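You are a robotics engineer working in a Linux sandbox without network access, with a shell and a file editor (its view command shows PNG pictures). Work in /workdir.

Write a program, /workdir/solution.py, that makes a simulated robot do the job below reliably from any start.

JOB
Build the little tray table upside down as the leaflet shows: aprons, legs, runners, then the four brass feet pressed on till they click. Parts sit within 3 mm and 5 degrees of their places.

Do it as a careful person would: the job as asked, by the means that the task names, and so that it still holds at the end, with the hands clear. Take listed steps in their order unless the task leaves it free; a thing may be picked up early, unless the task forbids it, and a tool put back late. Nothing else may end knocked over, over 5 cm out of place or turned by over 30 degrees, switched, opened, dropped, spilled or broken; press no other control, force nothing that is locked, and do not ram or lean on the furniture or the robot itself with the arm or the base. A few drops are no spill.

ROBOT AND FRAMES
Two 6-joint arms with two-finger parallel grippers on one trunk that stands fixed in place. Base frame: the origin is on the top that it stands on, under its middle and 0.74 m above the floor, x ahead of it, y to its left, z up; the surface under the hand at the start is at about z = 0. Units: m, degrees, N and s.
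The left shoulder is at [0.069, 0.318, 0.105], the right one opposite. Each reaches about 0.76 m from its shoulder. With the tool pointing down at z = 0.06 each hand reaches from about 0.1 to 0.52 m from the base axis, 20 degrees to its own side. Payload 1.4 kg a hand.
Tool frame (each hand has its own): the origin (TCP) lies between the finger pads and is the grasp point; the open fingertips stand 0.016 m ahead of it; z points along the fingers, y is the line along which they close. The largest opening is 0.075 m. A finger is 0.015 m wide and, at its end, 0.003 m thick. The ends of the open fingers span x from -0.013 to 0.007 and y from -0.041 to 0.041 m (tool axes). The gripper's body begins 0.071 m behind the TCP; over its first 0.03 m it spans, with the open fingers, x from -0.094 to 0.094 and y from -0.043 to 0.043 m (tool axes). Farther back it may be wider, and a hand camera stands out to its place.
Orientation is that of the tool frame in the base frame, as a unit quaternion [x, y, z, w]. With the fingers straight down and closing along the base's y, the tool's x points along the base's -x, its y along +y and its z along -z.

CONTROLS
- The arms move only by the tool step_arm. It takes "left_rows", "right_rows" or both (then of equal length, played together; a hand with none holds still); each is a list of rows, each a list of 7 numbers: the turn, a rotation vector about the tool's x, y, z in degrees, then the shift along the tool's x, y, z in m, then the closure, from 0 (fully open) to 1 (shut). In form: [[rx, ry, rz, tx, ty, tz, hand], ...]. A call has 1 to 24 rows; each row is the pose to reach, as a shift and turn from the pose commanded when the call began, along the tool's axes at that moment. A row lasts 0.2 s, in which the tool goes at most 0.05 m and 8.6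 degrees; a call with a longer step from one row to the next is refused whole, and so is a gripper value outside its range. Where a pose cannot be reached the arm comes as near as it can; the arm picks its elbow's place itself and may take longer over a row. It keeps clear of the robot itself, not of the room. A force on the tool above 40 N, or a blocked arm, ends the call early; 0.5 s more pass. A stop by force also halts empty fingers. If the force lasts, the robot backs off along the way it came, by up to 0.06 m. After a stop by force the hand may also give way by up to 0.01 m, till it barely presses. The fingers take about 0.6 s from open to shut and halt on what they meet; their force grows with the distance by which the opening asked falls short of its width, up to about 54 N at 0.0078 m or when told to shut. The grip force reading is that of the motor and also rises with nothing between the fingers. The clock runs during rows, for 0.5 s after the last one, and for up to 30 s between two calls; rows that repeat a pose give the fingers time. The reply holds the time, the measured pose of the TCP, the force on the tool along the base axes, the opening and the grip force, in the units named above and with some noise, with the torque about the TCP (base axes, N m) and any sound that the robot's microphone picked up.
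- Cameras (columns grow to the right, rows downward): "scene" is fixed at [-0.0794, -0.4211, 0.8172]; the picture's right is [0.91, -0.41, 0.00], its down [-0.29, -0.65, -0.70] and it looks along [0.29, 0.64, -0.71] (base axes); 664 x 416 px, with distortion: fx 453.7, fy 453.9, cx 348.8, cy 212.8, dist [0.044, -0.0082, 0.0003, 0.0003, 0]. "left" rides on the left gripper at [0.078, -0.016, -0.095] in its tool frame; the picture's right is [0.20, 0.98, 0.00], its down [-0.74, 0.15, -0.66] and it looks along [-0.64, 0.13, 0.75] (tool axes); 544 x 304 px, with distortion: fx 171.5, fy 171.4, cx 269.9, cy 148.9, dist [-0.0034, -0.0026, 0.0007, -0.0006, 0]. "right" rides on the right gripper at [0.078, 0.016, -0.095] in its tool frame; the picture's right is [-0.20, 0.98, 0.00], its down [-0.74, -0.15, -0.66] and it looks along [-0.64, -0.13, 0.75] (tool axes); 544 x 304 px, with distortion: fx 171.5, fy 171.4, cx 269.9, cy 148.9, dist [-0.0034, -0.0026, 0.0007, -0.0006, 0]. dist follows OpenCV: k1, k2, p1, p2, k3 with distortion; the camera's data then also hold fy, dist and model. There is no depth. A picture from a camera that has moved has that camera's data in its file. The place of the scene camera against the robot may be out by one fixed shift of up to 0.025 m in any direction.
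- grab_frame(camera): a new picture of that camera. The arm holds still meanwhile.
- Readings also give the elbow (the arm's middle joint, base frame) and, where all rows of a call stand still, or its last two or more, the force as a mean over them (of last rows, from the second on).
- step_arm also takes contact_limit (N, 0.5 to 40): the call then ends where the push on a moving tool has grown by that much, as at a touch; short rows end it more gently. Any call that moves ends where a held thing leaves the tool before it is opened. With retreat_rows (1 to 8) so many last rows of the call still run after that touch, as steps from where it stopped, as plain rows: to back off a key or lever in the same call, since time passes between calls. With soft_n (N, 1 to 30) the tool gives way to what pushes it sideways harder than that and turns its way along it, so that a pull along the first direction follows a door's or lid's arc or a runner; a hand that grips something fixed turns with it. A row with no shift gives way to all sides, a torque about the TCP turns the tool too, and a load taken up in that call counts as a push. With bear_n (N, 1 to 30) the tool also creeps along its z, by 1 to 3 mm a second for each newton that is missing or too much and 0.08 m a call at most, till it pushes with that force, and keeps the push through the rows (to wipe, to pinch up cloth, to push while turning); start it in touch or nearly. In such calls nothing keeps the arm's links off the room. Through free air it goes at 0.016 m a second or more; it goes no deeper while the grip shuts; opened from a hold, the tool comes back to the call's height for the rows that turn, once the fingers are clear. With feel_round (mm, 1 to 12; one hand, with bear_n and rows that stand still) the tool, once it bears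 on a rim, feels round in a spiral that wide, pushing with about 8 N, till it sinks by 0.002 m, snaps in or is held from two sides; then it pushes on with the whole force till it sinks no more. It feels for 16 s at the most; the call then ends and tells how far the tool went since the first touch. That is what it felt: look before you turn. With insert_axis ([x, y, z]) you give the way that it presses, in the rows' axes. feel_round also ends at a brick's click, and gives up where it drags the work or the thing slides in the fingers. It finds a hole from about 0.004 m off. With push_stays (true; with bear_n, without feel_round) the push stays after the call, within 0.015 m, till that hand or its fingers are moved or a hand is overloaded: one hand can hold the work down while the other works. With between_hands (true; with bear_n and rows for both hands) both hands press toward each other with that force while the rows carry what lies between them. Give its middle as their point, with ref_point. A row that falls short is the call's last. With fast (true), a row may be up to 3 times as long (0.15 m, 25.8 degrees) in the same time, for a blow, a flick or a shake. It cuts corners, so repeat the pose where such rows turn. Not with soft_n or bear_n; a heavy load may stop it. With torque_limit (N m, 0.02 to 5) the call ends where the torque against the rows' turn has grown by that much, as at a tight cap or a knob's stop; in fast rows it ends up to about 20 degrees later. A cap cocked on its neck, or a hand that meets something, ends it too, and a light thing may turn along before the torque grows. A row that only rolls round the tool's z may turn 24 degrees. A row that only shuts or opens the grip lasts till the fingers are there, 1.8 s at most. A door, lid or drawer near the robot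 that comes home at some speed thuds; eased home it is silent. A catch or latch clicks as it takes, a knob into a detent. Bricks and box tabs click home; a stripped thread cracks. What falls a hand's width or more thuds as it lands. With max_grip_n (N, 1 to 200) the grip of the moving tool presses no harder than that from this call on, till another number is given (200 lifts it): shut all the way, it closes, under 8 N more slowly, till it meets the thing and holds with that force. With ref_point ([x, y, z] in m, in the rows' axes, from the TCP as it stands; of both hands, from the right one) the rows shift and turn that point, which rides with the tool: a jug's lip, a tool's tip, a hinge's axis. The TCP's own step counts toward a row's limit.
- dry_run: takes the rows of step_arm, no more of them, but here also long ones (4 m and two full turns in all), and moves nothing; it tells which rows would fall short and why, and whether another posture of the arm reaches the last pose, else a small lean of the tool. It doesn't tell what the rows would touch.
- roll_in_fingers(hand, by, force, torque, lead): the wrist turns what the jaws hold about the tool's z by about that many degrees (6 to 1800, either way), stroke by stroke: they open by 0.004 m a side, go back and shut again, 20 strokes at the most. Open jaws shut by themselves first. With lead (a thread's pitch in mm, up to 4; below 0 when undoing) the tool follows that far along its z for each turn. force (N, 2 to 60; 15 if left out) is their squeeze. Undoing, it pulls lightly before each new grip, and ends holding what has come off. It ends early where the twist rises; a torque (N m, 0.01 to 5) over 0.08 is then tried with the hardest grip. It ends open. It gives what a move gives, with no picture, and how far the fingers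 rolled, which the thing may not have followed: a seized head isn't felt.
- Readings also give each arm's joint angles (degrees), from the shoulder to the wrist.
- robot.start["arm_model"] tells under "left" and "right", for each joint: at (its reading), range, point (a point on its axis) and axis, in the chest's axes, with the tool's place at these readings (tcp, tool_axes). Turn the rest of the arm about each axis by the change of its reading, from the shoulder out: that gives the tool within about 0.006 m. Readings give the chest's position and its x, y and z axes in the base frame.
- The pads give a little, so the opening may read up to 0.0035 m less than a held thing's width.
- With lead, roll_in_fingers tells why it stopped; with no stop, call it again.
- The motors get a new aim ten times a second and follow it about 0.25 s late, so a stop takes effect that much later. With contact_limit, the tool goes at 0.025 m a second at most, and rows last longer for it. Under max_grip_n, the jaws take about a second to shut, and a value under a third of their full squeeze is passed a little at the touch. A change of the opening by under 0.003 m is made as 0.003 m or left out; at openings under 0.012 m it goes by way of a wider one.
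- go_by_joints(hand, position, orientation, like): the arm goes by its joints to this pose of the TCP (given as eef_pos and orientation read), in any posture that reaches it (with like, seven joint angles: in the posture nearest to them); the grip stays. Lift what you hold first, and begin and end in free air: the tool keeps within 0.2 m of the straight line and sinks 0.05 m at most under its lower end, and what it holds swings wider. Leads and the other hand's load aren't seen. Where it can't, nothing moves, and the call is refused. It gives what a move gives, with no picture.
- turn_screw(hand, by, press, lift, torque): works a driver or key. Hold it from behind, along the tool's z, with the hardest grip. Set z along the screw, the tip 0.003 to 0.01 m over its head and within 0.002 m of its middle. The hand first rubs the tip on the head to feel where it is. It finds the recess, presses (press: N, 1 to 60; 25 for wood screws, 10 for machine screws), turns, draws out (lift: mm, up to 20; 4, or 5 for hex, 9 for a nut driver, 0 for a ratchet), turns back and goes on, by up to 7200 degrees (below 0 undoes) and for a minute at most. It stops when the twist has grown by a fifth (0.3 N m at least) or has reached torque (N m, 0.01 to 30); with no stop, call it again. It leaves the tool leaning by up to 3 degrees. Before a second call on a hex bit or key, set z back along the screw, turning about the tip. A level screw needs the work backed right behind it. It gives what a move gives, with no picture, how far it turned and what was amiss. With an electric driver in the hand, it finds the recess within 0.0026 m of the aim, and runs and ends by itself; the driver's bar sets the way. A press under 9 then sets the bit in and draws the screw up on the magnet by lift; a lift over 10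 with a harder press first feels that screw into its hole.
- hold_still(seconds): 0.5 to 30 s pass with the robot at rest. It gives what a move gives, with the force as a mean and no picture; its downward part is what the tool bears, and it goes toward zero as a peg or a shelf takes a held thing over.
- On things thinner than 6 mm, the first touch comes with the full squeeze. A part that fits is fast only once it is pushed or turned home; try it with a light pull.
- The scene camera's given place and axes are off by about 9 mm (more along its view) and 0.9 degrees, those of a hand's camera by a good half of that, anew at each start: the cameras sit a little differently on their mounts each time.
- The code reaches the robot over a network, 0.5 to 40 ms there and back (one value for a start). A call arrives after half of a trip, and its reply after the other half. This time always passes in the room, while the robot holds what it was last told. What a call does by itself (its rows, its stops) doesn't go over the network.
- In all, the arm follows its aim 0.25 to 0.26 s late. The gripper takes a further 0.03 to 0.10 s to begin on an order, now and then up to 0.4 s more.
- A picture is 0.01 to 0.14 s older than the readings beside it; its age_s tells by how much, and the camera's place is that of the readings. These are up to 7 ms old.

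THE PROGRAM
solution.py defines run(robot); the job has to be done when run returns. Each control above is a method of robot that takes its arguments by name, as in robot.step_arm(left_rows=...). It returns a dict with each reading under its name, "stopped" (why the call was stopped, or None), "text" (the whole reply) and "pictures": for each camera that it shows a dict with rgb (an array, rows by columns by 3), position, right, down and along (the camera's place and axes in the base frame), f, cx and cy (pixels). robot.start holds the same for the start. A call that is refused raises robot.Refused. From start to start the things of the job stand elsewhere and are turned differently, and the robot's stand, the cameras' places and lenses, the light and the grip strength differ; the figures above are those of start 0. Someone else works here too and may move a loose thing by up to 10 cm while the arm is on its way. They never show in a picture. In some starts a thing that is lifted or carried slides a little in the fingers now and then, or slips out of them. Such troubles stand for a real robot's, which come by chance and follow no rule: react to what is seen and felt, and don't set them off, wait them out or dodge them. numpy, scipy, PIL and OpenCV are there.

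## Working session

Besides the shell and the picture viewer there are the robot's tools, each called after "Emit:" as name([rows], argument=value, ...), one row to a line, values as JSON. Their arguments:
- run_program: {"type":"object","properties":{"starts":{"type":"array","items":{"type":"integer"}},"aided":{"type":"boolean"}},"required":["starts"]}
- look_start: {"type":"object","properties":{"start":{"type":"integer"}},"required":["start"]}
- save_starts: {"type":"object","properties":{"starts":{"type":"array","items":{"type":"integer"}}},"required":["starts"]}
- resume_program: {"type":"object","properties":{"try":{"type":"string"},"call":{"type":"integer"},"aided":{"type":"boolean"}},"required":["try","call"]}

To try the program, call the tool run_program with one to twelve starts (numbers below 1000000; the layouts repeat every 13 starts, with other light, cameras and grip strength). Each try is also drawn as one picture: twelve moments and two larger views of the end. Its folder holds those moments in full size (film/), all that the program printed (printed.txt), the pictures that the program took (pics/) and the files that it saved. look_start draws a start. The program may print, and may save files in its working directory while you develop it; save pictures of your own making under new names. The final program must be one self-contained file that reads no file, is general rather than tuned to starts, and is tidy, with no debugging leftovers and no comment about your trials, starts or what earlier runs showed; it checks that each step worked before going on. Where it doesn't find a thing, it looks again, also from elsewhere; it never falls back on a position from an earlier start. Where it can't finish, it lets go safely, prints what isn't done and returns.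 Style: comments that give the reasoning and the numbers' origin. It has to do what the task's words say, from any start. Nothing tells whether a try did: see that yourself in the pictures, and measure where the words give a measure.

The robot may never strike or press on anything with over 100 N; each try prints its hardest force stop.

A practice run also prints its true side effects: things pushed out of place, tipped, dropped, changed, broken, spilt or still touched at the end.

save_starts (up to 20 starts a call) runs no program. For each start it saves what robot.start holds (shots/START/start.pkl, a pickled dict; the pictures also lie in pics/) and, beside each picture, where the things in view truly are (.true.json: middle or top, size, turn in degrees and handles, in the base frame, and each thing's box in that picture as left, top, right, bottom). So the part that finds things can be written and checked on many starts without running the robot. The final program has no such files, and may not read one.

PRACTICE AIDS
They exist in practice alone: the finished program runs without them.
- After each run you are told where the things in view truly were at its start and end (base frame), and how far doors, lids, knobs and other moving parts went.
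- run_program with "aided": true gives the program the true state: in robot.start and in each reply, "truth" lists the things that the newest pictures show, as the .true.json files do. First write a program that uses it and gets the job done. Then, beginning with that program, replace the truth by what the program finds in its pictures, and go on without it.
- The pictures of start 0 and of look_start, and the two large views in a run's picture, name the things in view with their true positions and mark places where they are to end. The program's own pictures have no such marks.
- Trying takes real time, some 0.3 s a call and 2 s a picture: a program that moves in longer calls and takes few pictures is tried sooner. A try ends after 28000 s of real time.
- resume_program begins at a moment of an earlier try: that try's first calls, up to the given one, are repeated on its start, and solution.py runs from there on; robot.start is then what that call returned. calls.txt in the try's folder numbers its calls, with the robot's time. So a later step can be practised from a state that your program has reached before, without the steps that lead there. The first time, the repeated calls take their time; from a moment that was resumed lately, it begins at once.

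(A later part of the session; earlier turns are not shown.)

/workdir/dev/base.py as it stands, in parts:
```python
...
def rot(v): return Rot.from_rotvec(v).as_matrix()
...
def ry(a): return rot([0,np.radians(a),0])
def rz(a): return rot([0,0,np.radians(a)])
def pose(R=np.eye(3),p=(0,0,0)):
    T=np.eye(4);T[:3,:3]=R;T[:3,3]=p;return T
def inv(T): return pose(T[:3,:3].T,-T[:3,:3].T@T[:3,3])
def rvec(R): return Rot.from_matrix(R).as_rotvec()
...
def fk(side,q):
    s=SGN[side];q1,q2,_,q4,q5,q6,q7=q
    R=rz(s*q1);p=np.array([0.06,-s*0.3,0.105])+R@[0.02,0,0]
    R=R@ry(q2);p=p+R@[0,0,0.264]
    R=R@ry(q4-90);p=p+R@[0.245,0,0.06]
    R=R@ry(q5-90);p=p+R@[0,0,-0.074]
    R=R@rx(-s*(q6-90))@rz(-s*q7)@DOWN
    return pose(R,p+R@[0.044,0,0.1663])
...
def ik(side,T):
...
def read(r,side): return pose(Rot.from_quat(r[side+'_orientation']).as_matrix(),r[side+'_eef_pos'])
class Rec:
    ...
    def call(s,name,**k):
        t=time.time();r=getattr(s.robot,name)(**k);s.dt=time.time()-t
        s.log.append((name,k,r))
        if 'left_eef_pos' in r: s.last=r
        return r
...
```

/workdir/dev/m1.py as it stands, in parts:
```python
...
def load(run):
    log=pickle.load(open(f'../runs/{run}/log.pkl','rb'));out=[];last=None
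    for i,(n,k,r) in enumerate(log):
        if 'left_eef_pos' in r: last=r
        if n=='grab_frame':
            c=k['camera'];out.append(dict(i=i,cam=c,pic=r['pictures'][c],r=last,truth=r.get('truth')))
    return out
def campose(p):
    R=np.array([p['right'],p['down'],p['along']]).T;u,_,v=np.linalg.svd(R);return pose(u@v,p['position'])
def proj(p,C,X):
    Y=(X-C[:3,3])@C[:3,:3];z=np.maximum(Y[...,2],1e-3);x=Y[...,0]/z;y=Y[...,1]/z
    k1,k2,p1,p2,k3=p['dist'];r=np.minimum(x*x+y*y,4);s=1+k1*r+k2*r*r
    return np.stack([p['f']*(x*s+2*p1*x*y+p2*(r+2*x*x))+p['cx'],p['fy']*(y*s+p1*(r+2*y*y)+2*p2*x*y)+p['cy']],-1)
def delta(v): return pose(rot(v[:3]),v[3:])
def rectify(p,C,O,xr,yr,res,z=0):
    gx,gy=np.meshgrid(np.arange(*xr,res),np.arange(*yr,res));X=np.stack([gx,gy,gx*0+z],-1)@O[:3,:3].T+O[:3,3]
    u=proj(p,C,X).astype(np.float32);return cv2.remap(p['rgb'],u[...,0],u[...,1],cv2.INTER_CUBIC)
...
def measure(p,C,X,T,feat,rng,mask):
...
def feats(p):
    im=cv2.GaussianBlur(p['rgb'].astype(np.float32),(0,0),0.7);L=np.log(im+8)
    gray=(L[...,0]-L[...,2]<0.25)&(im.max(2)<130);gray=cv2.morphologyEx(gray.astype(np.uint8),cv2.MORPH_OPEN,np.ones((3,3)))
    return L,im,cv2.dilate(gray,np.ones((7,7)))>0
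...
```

View /workdir/pics/a.png

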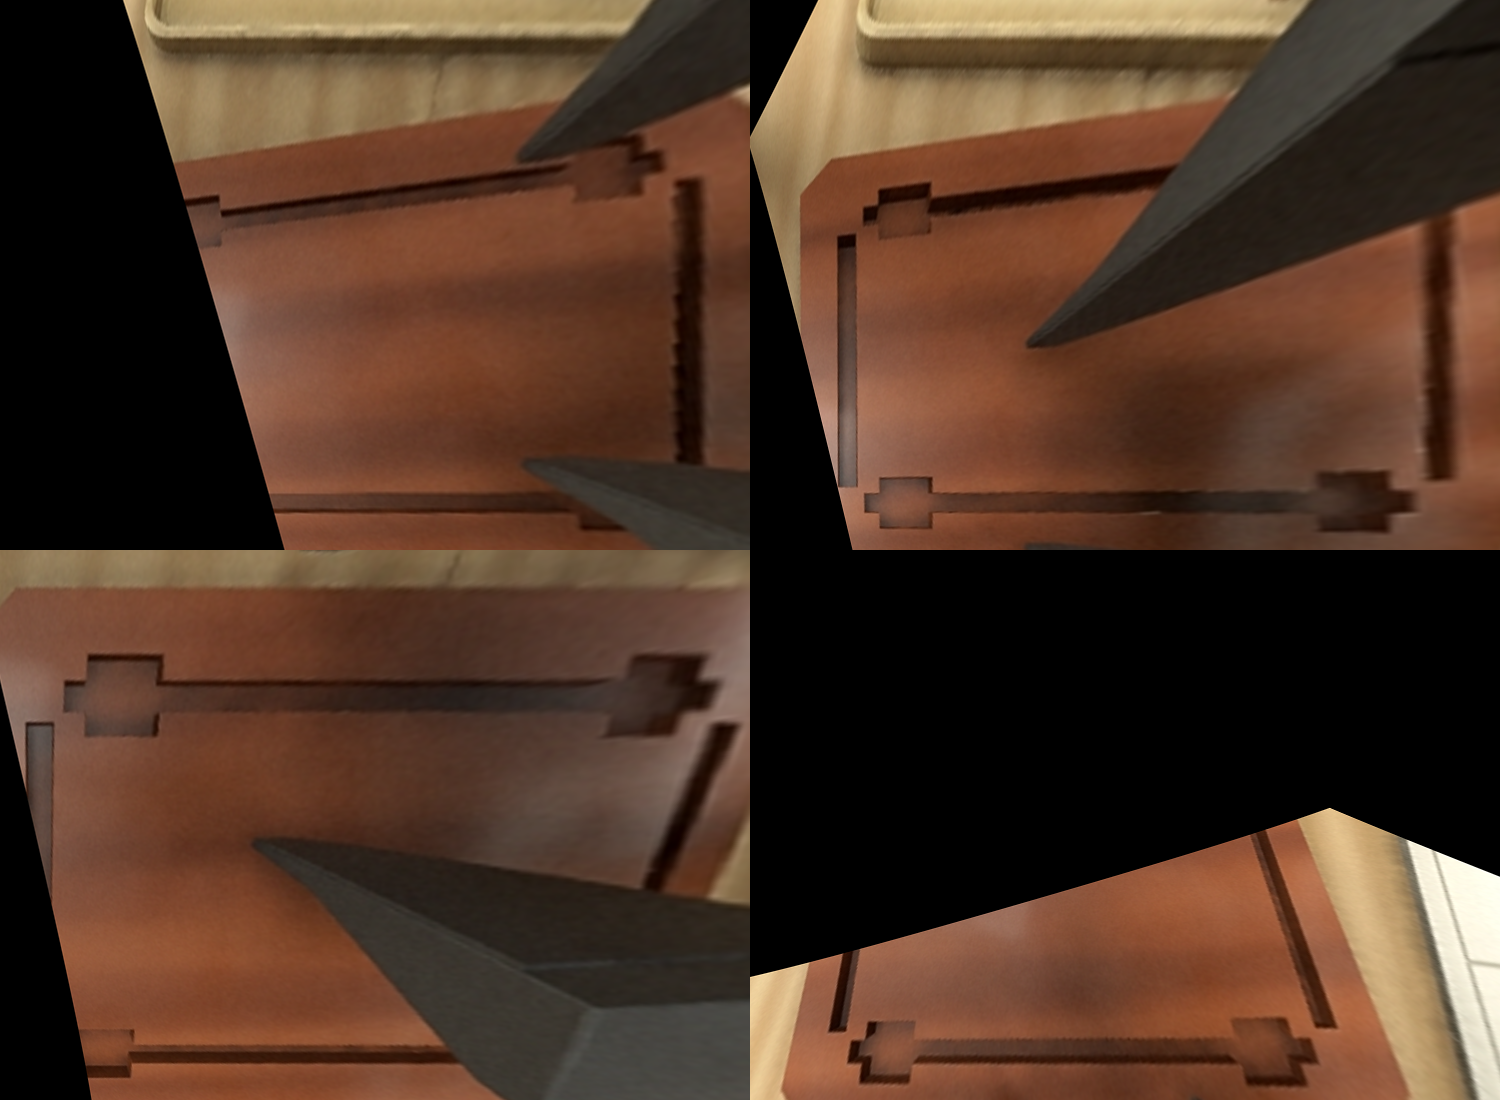

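```bash
cd /workdir/dev && cat > m2.py <<'E'
from m1 import *
G0=dict(c=0.014,ly=0.064,ll=0.101,lw=0.005,px=0.082,pw=0.012,pl=0.012,sx=0.111,sl=0.059,sw=0.005,a=0.13,b=0.095)
def model(g,ref=None):
    c,ly,ll,lw,px,pw,pl,sx,sl,sw,a,b=g
    polys=[[(a,-b+c),(a,b-c),(a-c,b),(-a+c,b),(-a,b-c),(-a,-b+c),(-a+c,-b),(a-c,-b)]]
    half=[(px-pl,-lw),(px-pl,-pw),(px+pl,-pw),(px+pl,-lw),(ll,-lw),(ll,lw),(px+pl,lw),(px+pl,pw),(px-pl,pw),(px-pl,lw)]
    full=half+[(-x,-y) for x,y in half]
    for s in(1,-1):
        polys.append([(x,y+s*ly) for x,y in full]);polys.append([(s*sx+x,y) for x,y in[(sw,-sl),(sw,sl),(-sw,sl),(-sw,-sl)]])
    A=np.array([p[i] for p in polys for i in range(len(p))]);B=np.array([p[(i+1)%len(p)] for p in polys for i in range(len(p))])
    if ref is None:
        L=np.linalg.norm(B-A,axis=1);I=[];S=[]
        for i,l in enumerate(L):
            n=max(1,int((l-0.005)/0.003)+1)
            for s in(np.linspace(0.0025,l-0.0025,n) if n>1 else [l/2]):I.append(i);S.append(s/l)
        ref=(np.array(I),np.array(S)[:,None])
    I,S=ref;P=A[I]+(B-A)[I]*S;T=(B-A)[I];T=T/np.linalg.norm(T,axis=1,keepdims=True)
    return np.c_[P,np.full(len(P),0.018)],np.c_[T,np.zeros(len(P))],ref
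def fit(p,C0,O,g,search=True):
    P,T,ref=model(g);X=P@O[:3,:3].T+O[:3,3];T=T@O[:3,:3].T;out=ref[0]<8
    L,im,mask=feats(p);C=C0
    def once(C,rngs):
      for rng in rngs:
        a=measure(p,C,X,T,L[...,1]*2-L[...,0]*1.5,rng,mask);b=measure(p,C,X,T,L[...,0],rng,mask)
        m,n,gg,ok=[np.where(out.reshape(-1,*[1]*(i.ndim-1)),i,j) for i,j in zip(a,b)]
        ok&=gg>0.03;ok&=~(out&(((C[:3,3]-X)*np.cross(T,[0,0,1])).sum(1)>0))
        x=least_squares(lambda x:np.r_[((proj(p,C0@delta(x),X[ok])-m[ok])*n[ok]).sum(1),x[:3]*10,x[3:]*50],np.r_[rvec((inv(C0)@C)[:3,:3]),(inv(C0)@C)[:3,3]],loss='cauchy',f_scale=rng/5)
        C=C0@delta(x.x)
      return (np.abs(x.fun)<0.7).sum(),C,m,n,ok
    if not search: return once(search_from[id(p)],(2,1.5))
    rs=np.random.RandomState(0)
    return max((once(C0@delta(np.r_[rs.randn(3)*0.025,0,0,0]*(k>0)),(10,6,4,3,2)) for k in range(6)),key=lambda t:t[0])
if __name__=='__main__':
    V=load('004_start2');O=pose(rz(-12),[0.315,-0.204,0]);V=V[1:13]+V[14:17]
    g=np.array(list(G0.values()));search_from={}
    for it in range(4):
        F=[fit(v['pic'],campose(v['pic']),O,g,it<2) for v in V];ref=model(g)[2]
        def res(x):
            gg=np.r_[x[:10],g[10:]];X=model(gg,ref)[0]@O[:3,:3].T+O[:3,3]
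            return np.concatenate([((proj(v['pic'],f[1]@delta(x[10+6*i:16+6*i]),X[f[4]])-f[2][f[4]])*f[3][f[4]]).sum(1) for i,(v,f) in enumerate(zip(V,F))]+[x[10:]*10])
        x=least_squares(res,np.r_[g[:10],np.zeros(6*len(V))],loss='cauchy',f_scale=0.4,x_scale=0.001,max_nfev=15)
        g[:10]=x.x[:10];print(dict(zip(G0,(g*1000).round(2).tolist())),np.median(np.abs(x.fun)))
        for i,(v,f) in enumerate(zip(V,F)):search_from[id(v['pic'])]=f[1]@delta(x.x[10+6*i:16+6*i])
    ims=[]
    for v,f in zip(V,F):
        C=search_from[id(v['pic'])];C0=campose(v['pic']);E=C@inv(C0);Tt=read(v['r'],'right')
        print(v['i'],f[0],f[4].sum(),np.degrees(rvec(E[:3,:3])),(C-C0)[:3,3]*1000,(E@Tt-Tt)[:3,3]*1000,v['r']['right_joint angles'])
        if v['i'] in(6,10,12,22):ims.append(rectify(v['pic'],C,O,(-0.15,0.15),(-0.11,0.11),0.0005,0.018))
    cv2.imwrite('../pics/a.png',np.vstack([np.hstack(ims[:2]),np.hstack(ims[2:4])])[...,::-1])
E
time python3 m2.py
```

```text
{'c': 14.62, 'ly': 65.26, 'll': 100.51, 'lw': 4.49, 'px': 81.88, 'pw': 11.75, 'pl': 11.48, 'sx': 108.71, 'sl': 59.03, 'sw': 4.28, 'a': 130.0, 'b': 95.0} 0.18178590065907707
{'c': 14.74, 'ly': 66.01, 'll': 100.83, 'lw': 4.36, 'px': 82.36, 'pw': 11.51, 'pl': 11.53, 'sx': 108.34, 'sl': 58.08, 'sw': 4.13, 'a': 130.0, 'b': 95.0} 0.12564752005552965
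{'c': 14.69, 'ly': 66.14, 'll': 100.7, 'lw': 4.33, 'px': 82.29, 'pw': 11.47, 'pl': 11.53, 'sx': 108.31, 'sl': 58.5, 'sw': 4.16, 'a': 130.0, 'b': 95.0} 0.11114672345915926
{'c': 14.72, 'ly': 66.14, 'll': 100.67, 'lw': 4.33, 'px': 82.27, 'pw': 11.46, 'pl': 11.53, 'sx': 108.3, 'sl': 58.51, 'sw': 4.16, 'a': 130.0, 'b': 95.0} 0.11091316328431976
4 426 428 [-1.6173  3.2306 -1.6704] [ 2.4121 -5.7614  7.78  ] [ -3.2694 -10.7321   3.6677] [9.8, 5.1, 0.0, 92.9, 77.0, 90.7, 9.8]
6 193 222 [-2.4468  3.0674 -1.5195] [ 9.3288 17.3339  6.1254] [ 3.1971 11.3511  3.9217] [16.2, 11.6, 0.0, 97.1, 71.0, 90.3, 28.3]
8 193 223 [-2.5138  2.8993 -1.3256] [ 7.7464 17.0777  5.6389] [ 2.0108 11.2165  3.6961] [18.3, 4.9, 0.0, 112.3, 63.0, 90.1, 30.5]
10 259 291 [-3.1742  2.3235 -1.523 ] [ 9.6104 14.4547  3.7733] [4.7418 7.2642 2.9505] [28.7, 11.0, 0.0, 110.7, 58.4, 90.0, 40.7]
12 269 314 [ 5.4134  1.9169 -1.1449] [ -1.3681 -20.8621  13.8775] [ -5.2379 -12.9641   8.8031] [9.0, -0.3, 0.0, 123.8, 56.8, 90.3, 20.8]
14 324 328 [-1.2848  3.1975 -1.3584] [ 3.3235 -3.715   7.1839] [-2.9102 -7.5426  4.0702] [3.7, 17.5, 0.0, 102.6, 59.6, 90.4, 15.6]
16 144 166 [-2.7749  2.8377 -1.7754] [11.6026 16.4986  7.2502] [6.5547 9.3902 3.7784] [19.8, 29.4, 0.0, 85.8, 64.8, 90.0, 10.1]
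18 354 361 [-2.6088  2.885  -1.5765] [ 8.2574 -7.3536  9.2061] [  4.2176 -13.7068   4.2651] [23.3, 28.5, 0.0, 79.8, 71.9, 90.0, -16.2]
20 219 253 [ 0.7537  1.3207 -1.7096] [  3.6182 -17.4787  -3.3077] [  3.5514 -17.1462  -3.0803] [39.5, 21.3, 0.0, 90.1, 69.0, 89.9, -38.1]
22 202 244 [ 0.6956  1.5825 -1.5222] [  4.3222 -15.1802  -2.412 ] [  3.6332 -14.8827  -2.4176] [39.5, 21.9, 0.0, 96.1, 61.5, 89.9, -38.2]
24 83 106 [21.3042 -8.3063 -5.2321] [-23.4433 -22.7736 -41.2961] [-4.2501  2.5927 -3.4152] [51.6, 13.1, 0.0, 107.9, 59.2, 89.7, -26.3]
26 328 327 [-2.93    2.7936 -1.3781] [12.2455 -8.3463  7.9162] [  9.1239 -14.117    2.8547] [32.3, 29.7, 0.0, 84.7, 65.4, 90.1, -45.9]
31 338 339 [-0.8585  3.4482 -1.2905] [ 1.5786 -0.6977  6.2439] [-5.6609 -3.178   4.4326] [-5.0, 7.0, 0.0, 98.3, 74.7, 90.4, 34.5]
33 204 214 [-0.5654  3.6671 -1.0651] [18.4013 -1.1943 -2.3258] [10.9909 -1.4545  0.7117] [-7.9, -4.0, 0.0, 123.2, 61.0, 90.0, 94.0]
35 213 235 [-4.9337  4.1869 -1.3035] [  3.7565  12.5028 -11.1274] [-4.6521  5.4813 -1.8547] [-13.3, 9.7, 0.0, 108.8, 61.1, 90.1, 88.7]
real	0m29.137s
user	0m35.334s
sys	0m0.320s
```

```bash
cd /workdir/dev && cat > v1.py <<'E'
from base import *
from scipy.optimize import least_squares
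def delta(v): return pose(rot(v[:3]),v[3:])
def twist(T): return np.r_[rvec(T[:3,:3]),T[:3,3]]
def move(T,P): return P@T[:3,:3].T+T[:3,3]
def unit(v): return v/(np.linalg.norm(v,axis=-1,keepdims=True)+1e-12)
def adjoint(T):
    R=T[:3,:3];A=np.zeros((6,6));A[:3,:3]=A[3:,3:]=R;A[3:,:3]=np.cross(T[:3,3],R.T).T;return A
def spread(deg,mm): return np.diag(np.r_[np.radians(deg)*np.ones(3),np.asarray(mm)*1e-3*np.ones(3)]**2)
class View:
    def __init__(s,p):
        s.p=p;u,_,v=np.linalg.svd(np.array([p['right'],p['down'],p['along']]).T);s.C=pose(u@v,p['position'])
        s.rgb=cv2.GaussianBlur(p['rgb'].astype(np.float32),(0,0),0.6);s.H,s.W=s.rgb.shape[:2]
        L=np.log(s.rgb+8)
        gray=(L[...,0]-L[...,2]<0.25)&(s.rgb.max(2)<130);gray=cv2.morphologyEx(gray.astype(np.uint8),cv2.MORPH_OPEN,np.ones((3,3)))
        s.mask=cv2.dilate(gray,np.ones((7,7)))>0
    def project(s,Y):
        p=s.p;z=np.maximum(Y[...,2],1e-3);x=Y[...,0]/z;y=Y[...,1]/z
        k1,k2,p1,p2,k3=p['dist'];r=np.minimum(x*x+y*y,4);k=1+k1*r+k2*r*r
        return np.stack([p['f']*(x*k+2*p1*x*y+p2*(r+2*x*x))+p['cx'],p['fy']*(y*k+p1*(r+2*y*y)+2*p2*x*y)+p['cy']],-1)
    def free(s,u):
        x=np.clip(u[...,0]+.5,0,s.W-1).astype(int);y=np.clip(u[...,1]+.5,0,s.H-1).astype(int)
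        return (x>1)&(x<s.W-2)&(y>1)&(y<s.H-2)&~s.mask[y,x]
    def at(s,u):
        u=u.astype(np.float32);return cv2.remap(s.rgb,u[...,0],u[...,1],cv2.INTER_LINEAR,borderMode=cv2.BORDER_REPLICATE)
def profiles(v,u,n,R):
    s=np.arange(-R-1,R+1.01,0.5);Q=u[:,None]+n[:,None]*s[:,None];t=n[:,None,::-1]*[1,-1]
    return (v.at(Q-t)+v.at(Q)+v.at(Q+t))/3,v.free(Q[:,2:-2]),s[2:-2]
def linearise(v,T,P,D,N):
    Y=move(T,P);u=v.project(Y);R=T[:3,:3]
    du=np.stack([(v.project(Y+R[:,k]*1e-5)-u)*1e5 for k in range(3)],-1)
    t=unit(np.einsum('nij,nj->ni',du,D));n=t[:,::-1]*[1,-1]
    g=np.einsum('ni,nij->nj',n,du);sg=np.sign((g*N).sum(1))[:,None];n=n*sg;g=g*sg
    return u,n,np.c_[np.cross(P,g),g],Y[:,2]>0.02
def strength(c,F):
    # F: (N,3) weights on log colour, rising outward; zero => any
    L=np.log(c+8);g=L[:,4:]-L[:,:-4]
    e=np.einsum('nsk,nk->ns',g,F);a=~F.any(1);e[a]=np.linalg.norm(g[a],axis=-1)*0.5
    return e
def search(v,edges,T0,cov,T,K=200,seed=0):
    P,D,N,F=edges(inv(T)[:3,3])[:4];u,n,J,ok=linearise(v,T,P,D,N);ok&=v.free(u)
    if ok.sum()<8: return T
    u,n,J,F=u[ok],n[ok],J[ok],F[ok];sd=np.sqrt(np.einsum('ni,ij,nj->n',J,cov,J));R=int(np.clip(3*np.median(sd)+3,4,45))
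    c,free,s=profiles(v,u,n,R);e=strength(c,F)
    peak=np.zeros_like(e);peak[:,1:-1]=np.where((e[:,1:-1]>=e[:,2:])&(e[:,1:-1]>e[:,:-2]),np.maximum(e[:,1:-1],0),0)*free[:,1:-1]
    j=np.argsort(-peak,1)[:,:8];pe=np.take_along_axis(peak,j,1);pe=pe**2/(pe**2+0.08**2);pd=s[j]
    x0=twist(inv(T)@T0);I=np.linalg.inv(cov);rs=np.random.RandomState(seed)
    X=x0+rs.randn(K,6)@np.linalg.cholesky(cov).T;X[0]=0;JJ=(J[:,:,None]*J[:,None]).reshape(-1,36);a=np.arange(len(u))
    for sg in (4,2,1):
        if sg>R/2: continue
        w=pe[:,None]*np.exp(-0.5*((s[:,None]-pd[:,None])/sg)**2);W=w.max(2);tg=np.take_along_axis(pd,w.argmax(2),1);W[:,[0,-1]]=0
        for it in range(5):
            k=np.clip(np.rint((X@J.T+R)*2),0,4*R).astype(int);w=W[a,k]
            if it==4:break
            X=np.linalg.solve((w@JJ).reshape(-1,6,6)*0.3/sg**2+I,((w*tg[a,k])@J*0.3/sg**2+I@x0)[...,None])[...,0]
        sc=(w+0.3*~free[a,k]).sum(1)*0.3-0.5*np.einsum('ki,ij,kj->k',X-x0,I,X-x0)
        X=X[np.argsort(-sc)[:max(len(X)//2,10)]]
    return T@delta(X[0])
GAMMA=1.
def match(v,edges,T,R=2):
    E=edges(inv(T)[:3,3]);P,D,N,F=E[:4];u,n,J,ok=linearise(v,T,P,D,N);ok&=v.free(u)
    c,free,s=profiles(v,u,n,R+1);e=strength(c,F);a=np.arange(len(u))
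    if GAMMA!=1:c=(c/255)**GAMMA
    g=np.linalg.norm(c[:,3:-1]-c[:,1:-3],axis=-1)
    pk=np.zeros_like(g);pk[:,1:-1]=(g[:,1:-1]>=g[:,2:])&(g[:,1:-1]>g[:,:-2])
    sc=pk*np.maximum(e,0)*np.exp(-0.5*(s/R*1.5)**2);j=np.clip(sc.argmax(1),1,len(s)-2)
    gm,g0,gp=g[a,j-1],g[a,j],g[a,j+1];d=s[j]+0.5*np.clip((gm-gp)/(2*(gm-2*g0+gp)-1e-9),-.6,.6)
    w=np.maximum(e[a,j],0)*pk[a,j];w=w**2/(w**2+0.08**2)*ok
    return u,n,J,d,w,ok,E
def refine(v,edges,T0,cov,T,its=(2,2,1.5)):
    I=np.linalg.inv(cov)
    for R in its:
        u,n,J,d,w0,ok,E=match(v,edges,T,R);x0=twist(inv(T)@T0);x=np.zeros(6)
        for c in (R*0.6,R*0.4,0.5,0.4):
            w=w0/(1+((d-J@x)/c)**2)**2;H=(J.T*w)@J/0.6**2;x=np.linalg.solve(H+I,(J.T*w)@d/0.6**2+I@x0)
        T=T@delta(x)
    r=d-J@x;good=w0*(np.abs(r)<0.8)
    return dict(T=T,H=H,n=ok.sum(),good=good.sum(),u=u,nrm=n,d=d,w=w,ok=ok,r=r,E=E)
def fit(v,edges,T0,cov):
    T=T0
    for k in range(3):T=search(v,edges,T0,cov,T,seed=k)
    return refine(v,edges,T0,cov,T)
def loop(poly,step=0.003,trim=0.002,counts=None):
    A=np.array(poly,float);B=np.roll(A,-1,0);P=[];D=[];I=[]
    for i,(a,b) in enumerate(zip(A,B)):
        L=np.linalg.norm(b-a);n=max(1,int((L-2*trim)/step)+1) if counts is None else counts[i]
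        for s in(np.linspace(trim,L-trim,n) if n>1 else [L/2]):P.append(a+(b-a)*s/L);D.append((b-a)/L);I.append(i)
    return np.array(P),np.array(D),np.array(I)
def draw(v,f,sc=2):
    im=cv2.resize(v.p['rgb'],None,fx=sc,fy=sc,interpolation=cv2.INTER_CUBIC)
    for u,w,ok in zip(f['u'],f['w'],f['ok']):
        if ok: cv2.circle(im,tuple(((u+.5)*sc*16-8).astype(int)),12,(0,255,0) if w>0.3 else (255,0,255),-1,cv2.LINE_AA,4)
    return im
def load(run):
    log=pickle.load(open(f'../runs/{run}/log.pkl','rb'));out=[];last=None
    for i,(n,k,r) in enumerate(log):
        if 'left_eef_pos' in r: last=r
        if n=='grab_frame':
            v=View(r['pictures'][k['camera']]);v.i=i;v.side=k['camera'];v.r=last;v.truth=r.get('truth');out.append(v)
    return out
def rectify(v,T,xr,yr,res,z=0):
    gx,gy=np.meshgrid(np.arange(*xr,res),np.arange(*yr,res));u=v.project(move(T,np.stack([gx,gy,gx*0+z],-1))).astype(np.float32)
    return cv2.remap(v.p['rgb'],u[...,0],u[...,1],cv2.INTER_CUBIC)
def sheet(name,ims,cols):
    H=max(i.shape[0] for i in ims);W=max(i.shape[1] for i in ims)
    ims=[cv2.copyMakeBorder(i,0,H-i.shape[0],0,W-i.shape[1],0) for i in ims]
    while len(ims)%cols: ims.append(ims[0]*0)
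    cv2.imwrite(name,np.vstack([np.hstack(ims[i:i+cols]) for i in range(0,len(ims),cols)])[...,::-1])
TOPG=dict(c=0.0147,ly=0.066,ll=0.1005,lw=0.0045,px=0.082,pw=0.0115,pl=0.0115,sx=0.108,sl=0.0585,sw=0.0045)
_cnt={}
def top_edges(g):
    c,ly,ll,lw,px,pw,pl,sx,sl,sw=g;a,b=0.13,0.095
    polys=[[(a,-b+c),(a,b-c),(a-c,b),(-a+c,b),(-a,b-c),(-a,-b+c),(-a+c,-b),(a-c,-b)]]
    half=[(px-pl,-lw),(px-pl,-pw),(px+pl,-pw),(px+pl,-lw),(ll,-lw),(ll,lw),(px+pl,lw),(px+pl,pw),(px-pl,pw),(px-pl,lw)]
    for s in(1,-1):
        polys.append([(x,y+s*ly) for x,y in half+[(-x,-y) for x,y in half]]);polys.append([(s*sx+x,y) for x,y in[(sw,-sl),(sw,sl),(-sw,sl),(-sw,-sl)]])
    Ls=[loop(p,counts=_cnt.get(i)) for i,p in enumerate(polys)]
    for i,l in enumerate(Ls):_cnt[i]=np.bincount(l[2])
    P=np.vstack([l[0] for l in Ls]);D=np.vstack([l[1] for l in Ls]);out=np.arange(len(P))<len(Ls[0][0])
    P=np.c_[P,np.full(len(P),0.018)];D=np.c_[D,np.zeros(len(P))];N=np.cross(D,[0,0,1])
    def edges(eye):
        k=~(out&(((eye-P)*N).sum(1)>0))
        return P[k],D[k],N[k],np.where(out[k,None],[-.3,1,0],[.6,.4,0]),np.nonzero(k)[0]
    edges.P=P
    return edges
def bundle(V,F,make,g,names,cov=None):
    g=np.array(g,float);ng=len(g)
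    for it in range(4):
        H=np.eye(ng)/0.003**2;b=np.zeros(ng);med=[]
        e0=make(g);es=[make(g+np.eye(ng)[k]*1e-5) for k in range(ng)]
        for i,(v,f) in enumerate(zip(V,F)):
            f=F[i]=refine(v,e0,f['T'],spread(1,3) if cov is None else cov,f['T'],(1.5,1.5));T=f['T'];eye=inv(T)[:3,3]
            u,n,J,d,w,ok,E=match(v,e0,T,1.5);w=w/(1+(d/0.5)**2)**2
            G=np.stack([((v.project(move(T,e(eye)[0] if not hasattr(e,'P') else e.P[E[4]]))-u)*n).sum(1)*1e5 for e in es],1)
            A=np.c_[G,J];Hh=(A.T*w)@A;bb=(A.T*w)@d;K=Hh[:ng,ng:]@np.linalg.inv(Hh[ng:,ng:]+np.linalg.inv(spread(1,3) if cov is None else cov)*0.3)
            H+=Hh[:ng,:ng]-K@Hh[ng:,:ng];b+=bb[:ng]-K@bb[ng:];med.append(np.median(np.abs(d[ok])))
        g=g+np.linalg.solve(H,b)
    print(dict(zip(names,(g*1000).round(2).tolist())),np.mean(med))
    return g
E
cat > m3.py <<'E'
import v1
from v1 import *
V=load('004_start2');O=pose(rz(-12),[0.315,-0.204,0]);V=V[0:13]+V[14:17]
e=top_edges(list(TOPG.values()));F=[]
for v in V:
    t=time.time();T0=inv(v.C)@O;A=adjoint(inv(T0));f=fit(v,e,T0,A@spread(2.5,7)@A.T);F.append(f)
    C=O@inv(f['T']);E=C@inv(v.C);Tt=read(v.r,'right')
    print(v.i,f['n'],int(f['good']),np.degrees(rvec(E[:3,:3])).round(2),((C-v.C)[:3,3]*1000).round(1),((E@Tt-Tt)[:3,3]*1000).round(1),v.r['right_joint angles'],round(time.time()-t,2))
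for G in(1,2.2):
    v1.GAMMA=G;g=bundle(V,F,top_edges,list(TOPG.values()),TOPG)
sheet('../pics/a.png',[draw(V[i],F[i],1.5) for i in(2,4,5,10)],2)
E
python3 m3.py
```

```text
2 256 241 [ 2.08  3.   -1.99] [-2.6  4.6  6.3] [-8.7  5.   0.5] [-37.2, -5.3, 0.0, 103.4, 73.0, 87.0, -16.9] 0.1
4 440 395 [-1.69  3.24 -1.69] [ 2.6 -5.3  7.3] [ -3.1 -10.5   3.2] [9.8, 5.1, 0.0, 92.9, 77.0, 90.7, 9.8] 0.13
6 457 395 [-2.25  3.13 -1.54] [ 4.3 -7.4  6.3] [ -2.  -13.1   3.9] [16.2, 11.6, 0.0, 97.1, 71.0, 90.3, 28.3] 0.13
8 504 424 [-2.54  3.12 -1.33] [ 3.8 -7.   5.5] [ -2.3 -12.9   3.4] [18.3, 4.9, 0.0, 112.3, 63.0, 90.1, 30.5] 0.15
10 597 484 [-3.04  2.53 -1.56] [ 5.3 -9.8  4.4] [  0.1 -16.8   3.2] [28.7, 11.0, 0.0, 110.7, 58.4, 90.0, 40.7] 0.19
12 482 425 [-1.76  3.45 -1.35] [ 3.2 -4.9  7. ] [-3.5 -9.5  4. ] [9.0, -0.3, 0.0, 123.8, 56.8, 90.3, 20.8] 0.14
14 351 305 [-1.25  3.23 -1.33] [ 3.5 -3.8  6.9] [-2.8 -7.5  3.7] [3.7, 17.5, 0.0, 102.6, 59.6, 90.4, 15.6] 0.11
16 352 287 [-2.44  2.93 -1.61] [ 6.4 -8.6  7.6] [  1.2 -14.9   4. ] [19.8, 29.4, 0.0, 85.8, 64.8, 90.0, 10.1] 0.11
18 366 330 [-2.67  2.73 -1.67] [ 7.7 -7.   8.7] [  4.  -13.6   3.9] [23.3, 28.5, 0.0, 79.8, 71.9, 90.0, -16.2] 0.1
20 368 339 [-3.62  2.31 -1.68] [12.1 -9.6  8.6] [ 10.1 -16.7   3.1] [39.5, 21.3, 0.0, 90.1, 69.0, 89.9, -38.1] 0.11
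22 359 331 [-3.61  2.31 -1.62] [ 12.1 -10.3   9. ] [ 10.1 -17.4   3.3] [39.5, 21.9, 0.0, 96.1, 61.5, 89.9, -38.2] 0.11
24 349 322 [-4.01  1.38 -1.57] [ 13.6 -11.6   8.1] [ 13.  -19.4   2.6] [51.6, 13.1, 0.0, 107.9, 59.2, 89.7, -26.3] 0.11
26 335 311 [-3.06  2.65 -1.47] [11.5 -8.1  8. ] [  8.7 -14.2   2.9] [32.3, 29.7, 0.0, 84.7, 65.4, 90.1, -45.9] 0.11
31 347 308 [-0.91  3.26 -1.27] [ 0.8 -0.5  5.5] [-6.1 -3.   3.9] [-5.0, 7.0, 0.0, 98.3, 74.7, 90.4, 34.5] 0.1
33 358 330 [-0.59  3.75 -1.18] [ 1.5  2.6 -2.6] [-6.2  2.3  0.5] [-7.9, -4.0, 0.0, 123.2, 61.0, 90.0, 94.0] 0.11
35 309 258 [-0.2   3.85 -1.46] [ 2.5  3.5 -2.3] [-5.7  4.1  0.3] [-13.3, 9.7, 0.0, 108.8, 61.1, 90.1, 88.7] 0.11
{'c': 15.07, 'ly': 66.0, 'll': 100.57, 'lw': 4.46, 'px': 82.07, 'pw': 11.62, 'pl': 11.57, 'sx': 108.05, 'sl': 58.53, 'sw': 4.37} 0.08212566224392503
{'c': 15.08, 'ly': 65.97, 'll': 100.7, 'lw': 4.64, 'px': 82.04, 'pw': 11.81, 'pl': 11.77, 'sx': 107.99, 'sl': 58.7, 'sw': 4.62} 0.08043904579244554
```

View /workdir/pics/a.png

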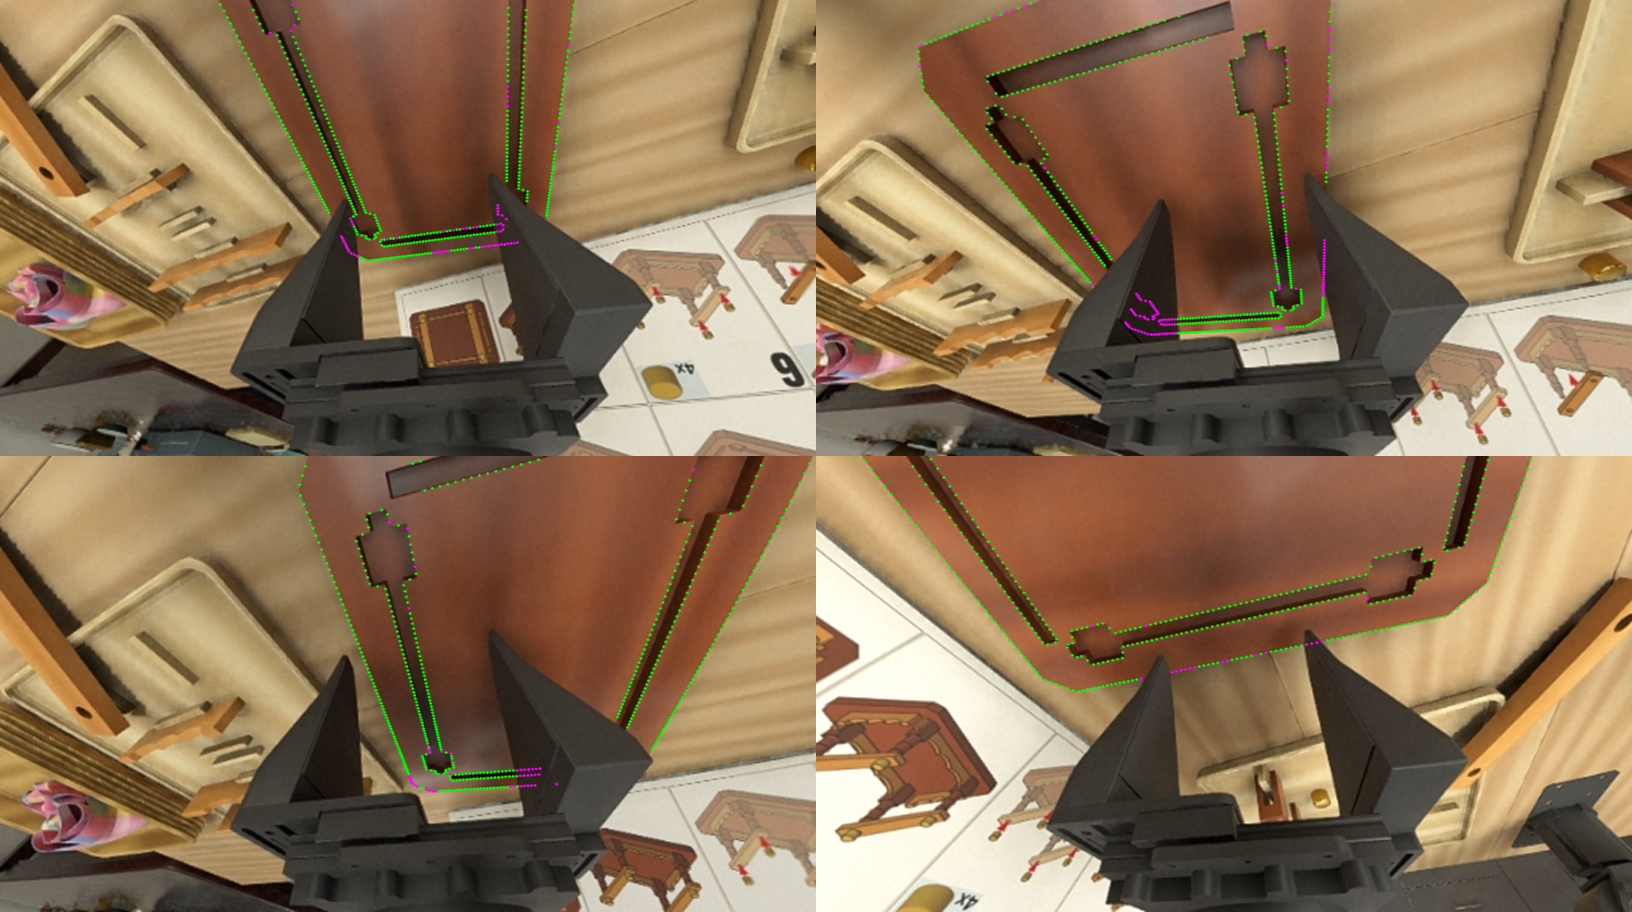

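```bash
cd /workdir/dev && cat >> m3.py <<'E'
def grav(side,q):
    # rough gravity torque on joints (2,4,5,6,7) from lever arms
    out=[]
    def com(q):
        T=fk(side,q);R=ry(q[1]);e=R@[0,0,.264];w=e+R@ry(q[3]-90)@[.245,0,.06]
        return 9.81*(1.3*e[2]/2+1.0*(e[2]+w[2])/2+0.4*w[2]+1.0*(T@[-.044,0,-.12,1])[2])
    return np.array([(com(q+np.eye(7)[k]*1e-3)-com(q))/np.radians(1e-3) for k in range(7)])
Q=[ik('right',read(v.r,'right')) for v in V];G=[grav('right',q) for q in Q];print(np.array(G))
prev=[Q[0]]+Q[:-1]
def res(x,mode,show=False):
    out=[];Oo=O@delta([0,0,x[13],x[14],x[15],0])
    for v,f,q,g,qp in zip(V,F,Q,G,prev):
        M=inv(fk('right',q))@v.C
        dq=x[:7]+(x[16:23]*g if mode>0 else 0)+(x[23:30]*np.sign(q-qp) if mode>1 else 0)
        C=fk('right',q+np.degrees(dq))@M@delta(x[7:13]);E=C@f['T']@inv(Oo);Tt=fk('right',q)
        r=np.r_[np.degrees(rvec(E[:3,:3])),(E@Tt-Tt)[:3,3]*1000]
        if show:print(v.i,r.round(2))
        out.append(r/[.1,.1,.1,.4,.4,.4])
    return np.r_[np.concatenate(out),x[:7]/0.04,x[7:10]/0.01,x[10:13]/0.004,x[13]/0.005,x[14:16]/0.0005,x[16:23]/0.005,x[23:30]/0.005]
for mode in(0,1,2):
    x=least_squares(res,np.zeros(30),args=(mode,),x_scale=0.01);res(x.x,mode,mode!=1);x=x.x;print(np.std(res(x,mode)[:-30]),np.degrees(x[:7]),np.degrees(x[7:10]),x[10:13]*1000,np.degrees(x[16:23]),np.degrees(x[23:30]))
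E
python3 m3.py | tail -n +19
```

```text
[[ 0.     -4.1231  0.     -4.8636 -0.1857 -0.0232  0.    ]
 [ 0.     -5.4697  0.     -4.7813 -0.103   0.005   0.    ]
 [ 0.     -6.2925  0.     -4.6862 -0.0026  0.0024 -0.    ]
 [ 0.     -5.2481  0.     -4.5692  0.0041  0.0013  0.    ]
 [ 0.     -5.9801  0.     -4.4684  0.0033  0.0002  0.    ]
 [ 0.     -4.3846  0.     -4.4172  0.007   0.003   0.    ]
 [ 0.     -6.8953  0.     -4.5137 -0.0035  0.003   0.    ]
 [ 0.     -8.49    0.     -4.605   0.0023 -0.0002  0.    ]
 [ 0.     -8.4554  0.     -4.682   0.0047 -0.0001  0.    ]
 [ 0.     -7.5161  0.     -4.6528  0.0071 -0.0009  0.    ]
 [ 0.     -7.5176  0.     -4.5673 -0.0095 -0.0009  0.    ]
 [ 0.     -6.2703  0.     -4.4856  0.0041 -0.0013  0.    ]
 [ 0.     -8.5381  0.     -4.625  -0.005   0.0007  0.    ]
 [ 0.     -5.66    0.     -4.7026 -0.0028  0.0031  0.    ]
 [-0.     -3.9832  0.     -4.53    0.0033  0.      0.    ]
 [-0.     -5.886   0.     -4.5521 -0.007   0.001   0.    ]]
2 [-0.71  0.37  0.14  0.71 -2.67  1.85]
4 [-0.04  0.1   0.07 -0.47 -0.5  -0.42]
6 [ 0.11  0.01  0.06 -0.9   1.17 -0.49]
8 [ 0.32 -0.   -0.14 -0.06  0.51  0.27]
10 [ 0.31  0.1   0.06 -0.75  2.37 -0.3 ]
12 [ 0.1   0.03 -0.12 -0.26 -0.95  0.14]
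14 [-0.11  0.35 -0.17 -1.7  -1.93 -0.29]
16 [ 0.1   0.15  0.11 -1.71  0.78 -0.69]
18 [ 0.09  0.31  0.18 -0.78 -1.48 -0.21]
20 [ 0.23 -0.17  0.16 -0.45  0.89  0.59]
22 [ 0.23 -0.11  0.1  -0.35  1.42  0.09]
24 [ 0.31 -0.03  0.03 -0.6   2.44  1.21]
26 [ 0.01 -0.02 -0.04 -0.32 -0.85  0.07]
31 [ 0.04  0.23 -0.23 -0.7  -1.78 -0.79]
33 [-0.22 -0.06 -0.31  0.8  -0.66 -0.09]
35 [-0.31  0.   -0.08 -0.03 -1.24 -0.66]
2.360528149106569 [-0.9879  0.4438  0.     -0.2021  3.4832  1.2999  1.0468] [ 0.1351 -0.0374  0.3618] [-6.406   0.1663 -2.19  ] [0. 0. 0. 0. 0. 0. 0.] [0. 0. 0. 0. 0. 0. 0.]
2.373037730617631 [-0.9766  0.7457 -0.     -0.334   3.316   1.3136  1.0752] [ 0.1355 -0.0147  0.3732] [-6.5292  0.6149 -2.8548] [ 0.      0.0315  0.     -0.0434 -0.5071  0.181   0.    ] [0. 0. 0. 0. 0. 0. 0.]
2 [-0.63  0.51  0.18 -0.33 -2.88  1.86]
4 [ 0.06  0.04 -0.01 -0.21 -0.92 -0.34]
6 [-0.    0.12 -0.01 -1.16  0.09 -0.5 ]
8 [ 0.2   0.14 -0.22 -0.16 -0.28  0.2 ]
10 [ 0.22  0.12 -0.01 -0.21  1.89 -0.1 ]
12 [ 0.18  0.2   0.04 -0.84  0.4   0.27]
14 [-0.19  0.13 -0.   -0.99 -1.03 -0.3 ]
16 [ 0.09 -0.1  -0.12 -0.61 -0.03 -0.74]
18 [ 0.24  0.18 -0.06 -0.26 -1.79 -0.47]
20 [ 0.06 -0.13 -0.07 -0.62 -0.09  0.45]
22 [ 0.23  0.01 -0.14 -0.78  0.96  0.12]
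24 [ 0.14 -0.02 -0.05 -0.5   2.2   1.18]
26 [ 0.18 -0.17  0.13 -0.98  1.26  0.09]
31 [ 0.15  0.15  0.09 -0.33 -0.77 -1.03]
33 [-0.26  0.1   0.03  0.24 -0.44 -0.18]
35 [-0.25 -0.23  0.08  0.99 -0.84 -0.39]
2.0713760303296067 [-0.9524  0.8077 -0.     -1.3181  3.564   1.3117  0.9307] [ 0.1656 -0.0152  0.3365] [-6.0418  0.0052 -2.0158] [ 0.      0.0202 -0.     -0.1642 -0.5284  0.2263  0.    ] [-0.2026 -0.0184 -0.      0.0212 -0.13   -0.0973 -0.079 ]
```

```bash
cd /workdir/dev && cat > m4.py <<'E'
import v1
from v1 import *
v1.GAMMA=1.5
def prism(poly,lo,hi,R=np.eye(3),counts=None,step=0.003,use=None):
    A=np.array(poly,float);P,D,I=loop(A,step,0.0015,counts);z=np.array([0,0,1.]);D=np.c_[D,0*I];S=np.cross(D,z);out=[]
    k=np.ones(len(P),bool) if use is None else np.isin(I,use)
    for h,s in((lo,-1),(hi,1)):out.append((np.c_[P,0*I+h][k],D[k],S[k],np.tile(z*s,(k.sum(),1))))
    d=unit(np.roll(A,-1,0)-A);n=np.c_[d[:,1],-d[:,0],0*d[:,0]]
    for i in range(len(A)):
        if d[i-1,0]*d[i,1]-d[i-1,1]*d[i,0]>0.5 and (use is None or i in use or (i-1)%len(A) in use):
            hs=np.linspace(lo+0.0015,hi-0.0015,max(2,int(round((hi-lo)/0.004))));o=np.ones((len(hs),1))
            out.append((np.c_[o*A[i],hs],o*z,o*n[i-1],o*n[i]))
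    return [np.vstack(c)@R.T for c in zip(*out)],np.bincount(I)
def solid(E,F):
    P,D,A,B=E
    def edges(eye):
        a=(unit(eye-P)*A).sum(1);b=(unit(eye-P)*B).sum(1);k=(np.maximum(a,b)>0.15)&(np.abs(np.minimum(a,b))>0.1)|(np.maximum(a,b)>0.15)&(np.minimum(a,b)<0)
        return P[k],D[k],(A+B)[k],np.where((np.minimum(a,b)<0)[k,None],F,0.),np.nonzero(k)[0]
    edges.P=P;return edges
XZ=np.array([[1,0,0],[0,0,-1],[0,1,0.]])
def apron0(L):
    h=L/2;E,_=prism([(-h,0),(h,0),(h,.032),(h-.012,.032),(-h+.012,.032),(-h,.032)],-.004,.004,XZ,use=[0,1,2,4,5]);return solid(E,[0,-1,1.])
V=load('004_start2');byi={v.i:v for v in V}
def corr(v):
    q=ik('right',read(v.r,'right'));M=inv(fk('right',q))@v.C
    return fk('right',q+[-0.9879,0.4438,0,-0.2021,3.4832,1.2999,1.0468])@M@delta(np.r_[np.radians([0.1351,-0.0374,0.3618]),-.0064,0,-.0022])
if __name__=='__main__':
    print([v.i for v in V]);ims=[];ds=[]
    for v,L,O in((V[22],.116,pose(rz(-89),[.475,-.461,0])),(V[23],.116,pose(rz(-89),[.475,-.461,0])),(V[22],.2,pose(rz(-90),[.405,-.465,.005])),(V[22],.2,pose(rz(-90),[.36,-.465,.005])),(V[24],.116,pose(rz(-90),[.27,-.465,.005])),(V[21],.2,pose(rz(-90),[.36,-.465,.005]))):
        T0=inv(corr(v))@O;f=fit(v,apron0(L),T0,spread(.7,2));print(f['n'],f['good'],twist(inv(T0)@f['T']))
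        eye=inv(f['T'])[:3,3];im=rectify(v,f['T']@pose(XZ),(-.11,.11),(-.005,.04),0.00016,-0.004*np.sign(eye[1]))[::-1].copy()
        for x in np.arange(-.1,.101,.01):cv2.line(im,(int((x+.11)/.00016),0),(int((x+.11)/.00016),60 if abs(x)>1e-6 else 300),(0,0,255))
        for z in(0,.02,.026,.032):cv2.line(im,(0,int((.04-z)/.00016)),(2000,int((.04-z)/.00016)),(0,0,255))
        ims.append(im)
    sheet('../pics/a.png',ims[1:5],1)
E
python3 m4.py
```

```text
[2, 4, 6, 8, 10, 12, 14, 16, 18, 20, 22, 24, 26, 29, 31, 33, 35, 37, 39, 41, 43, 45, 47, 49, 51, 55, 57, 59, 61, 63, 65, 69, 71, 73, 75, 78, 80, 82, 84]
78 8.03326751693722 [ 0.0008 -0.0001 -0.0018  0.0016  0.0003 -0.0005]
78 17.469015370118584 [ 0.0009 -0.0044  0.0022  0.0003 -0.0032 -0.0063]
30 1.469848928815127 [ 0.0003  0.0032 -0.0011 -0.0008 -0.0003 -0.0011]
0 0.0 [0. 0. 0. 0. 0. 0.]
78 0.7801863484914207 [ 0.0001  0.0001 -0.0001  0.0001 -0.     -0.    ]
86 8.006898648756891 [ 0.0016  0.0035 -0.0063 -0.0001 -0.0023 -0.0011]
```

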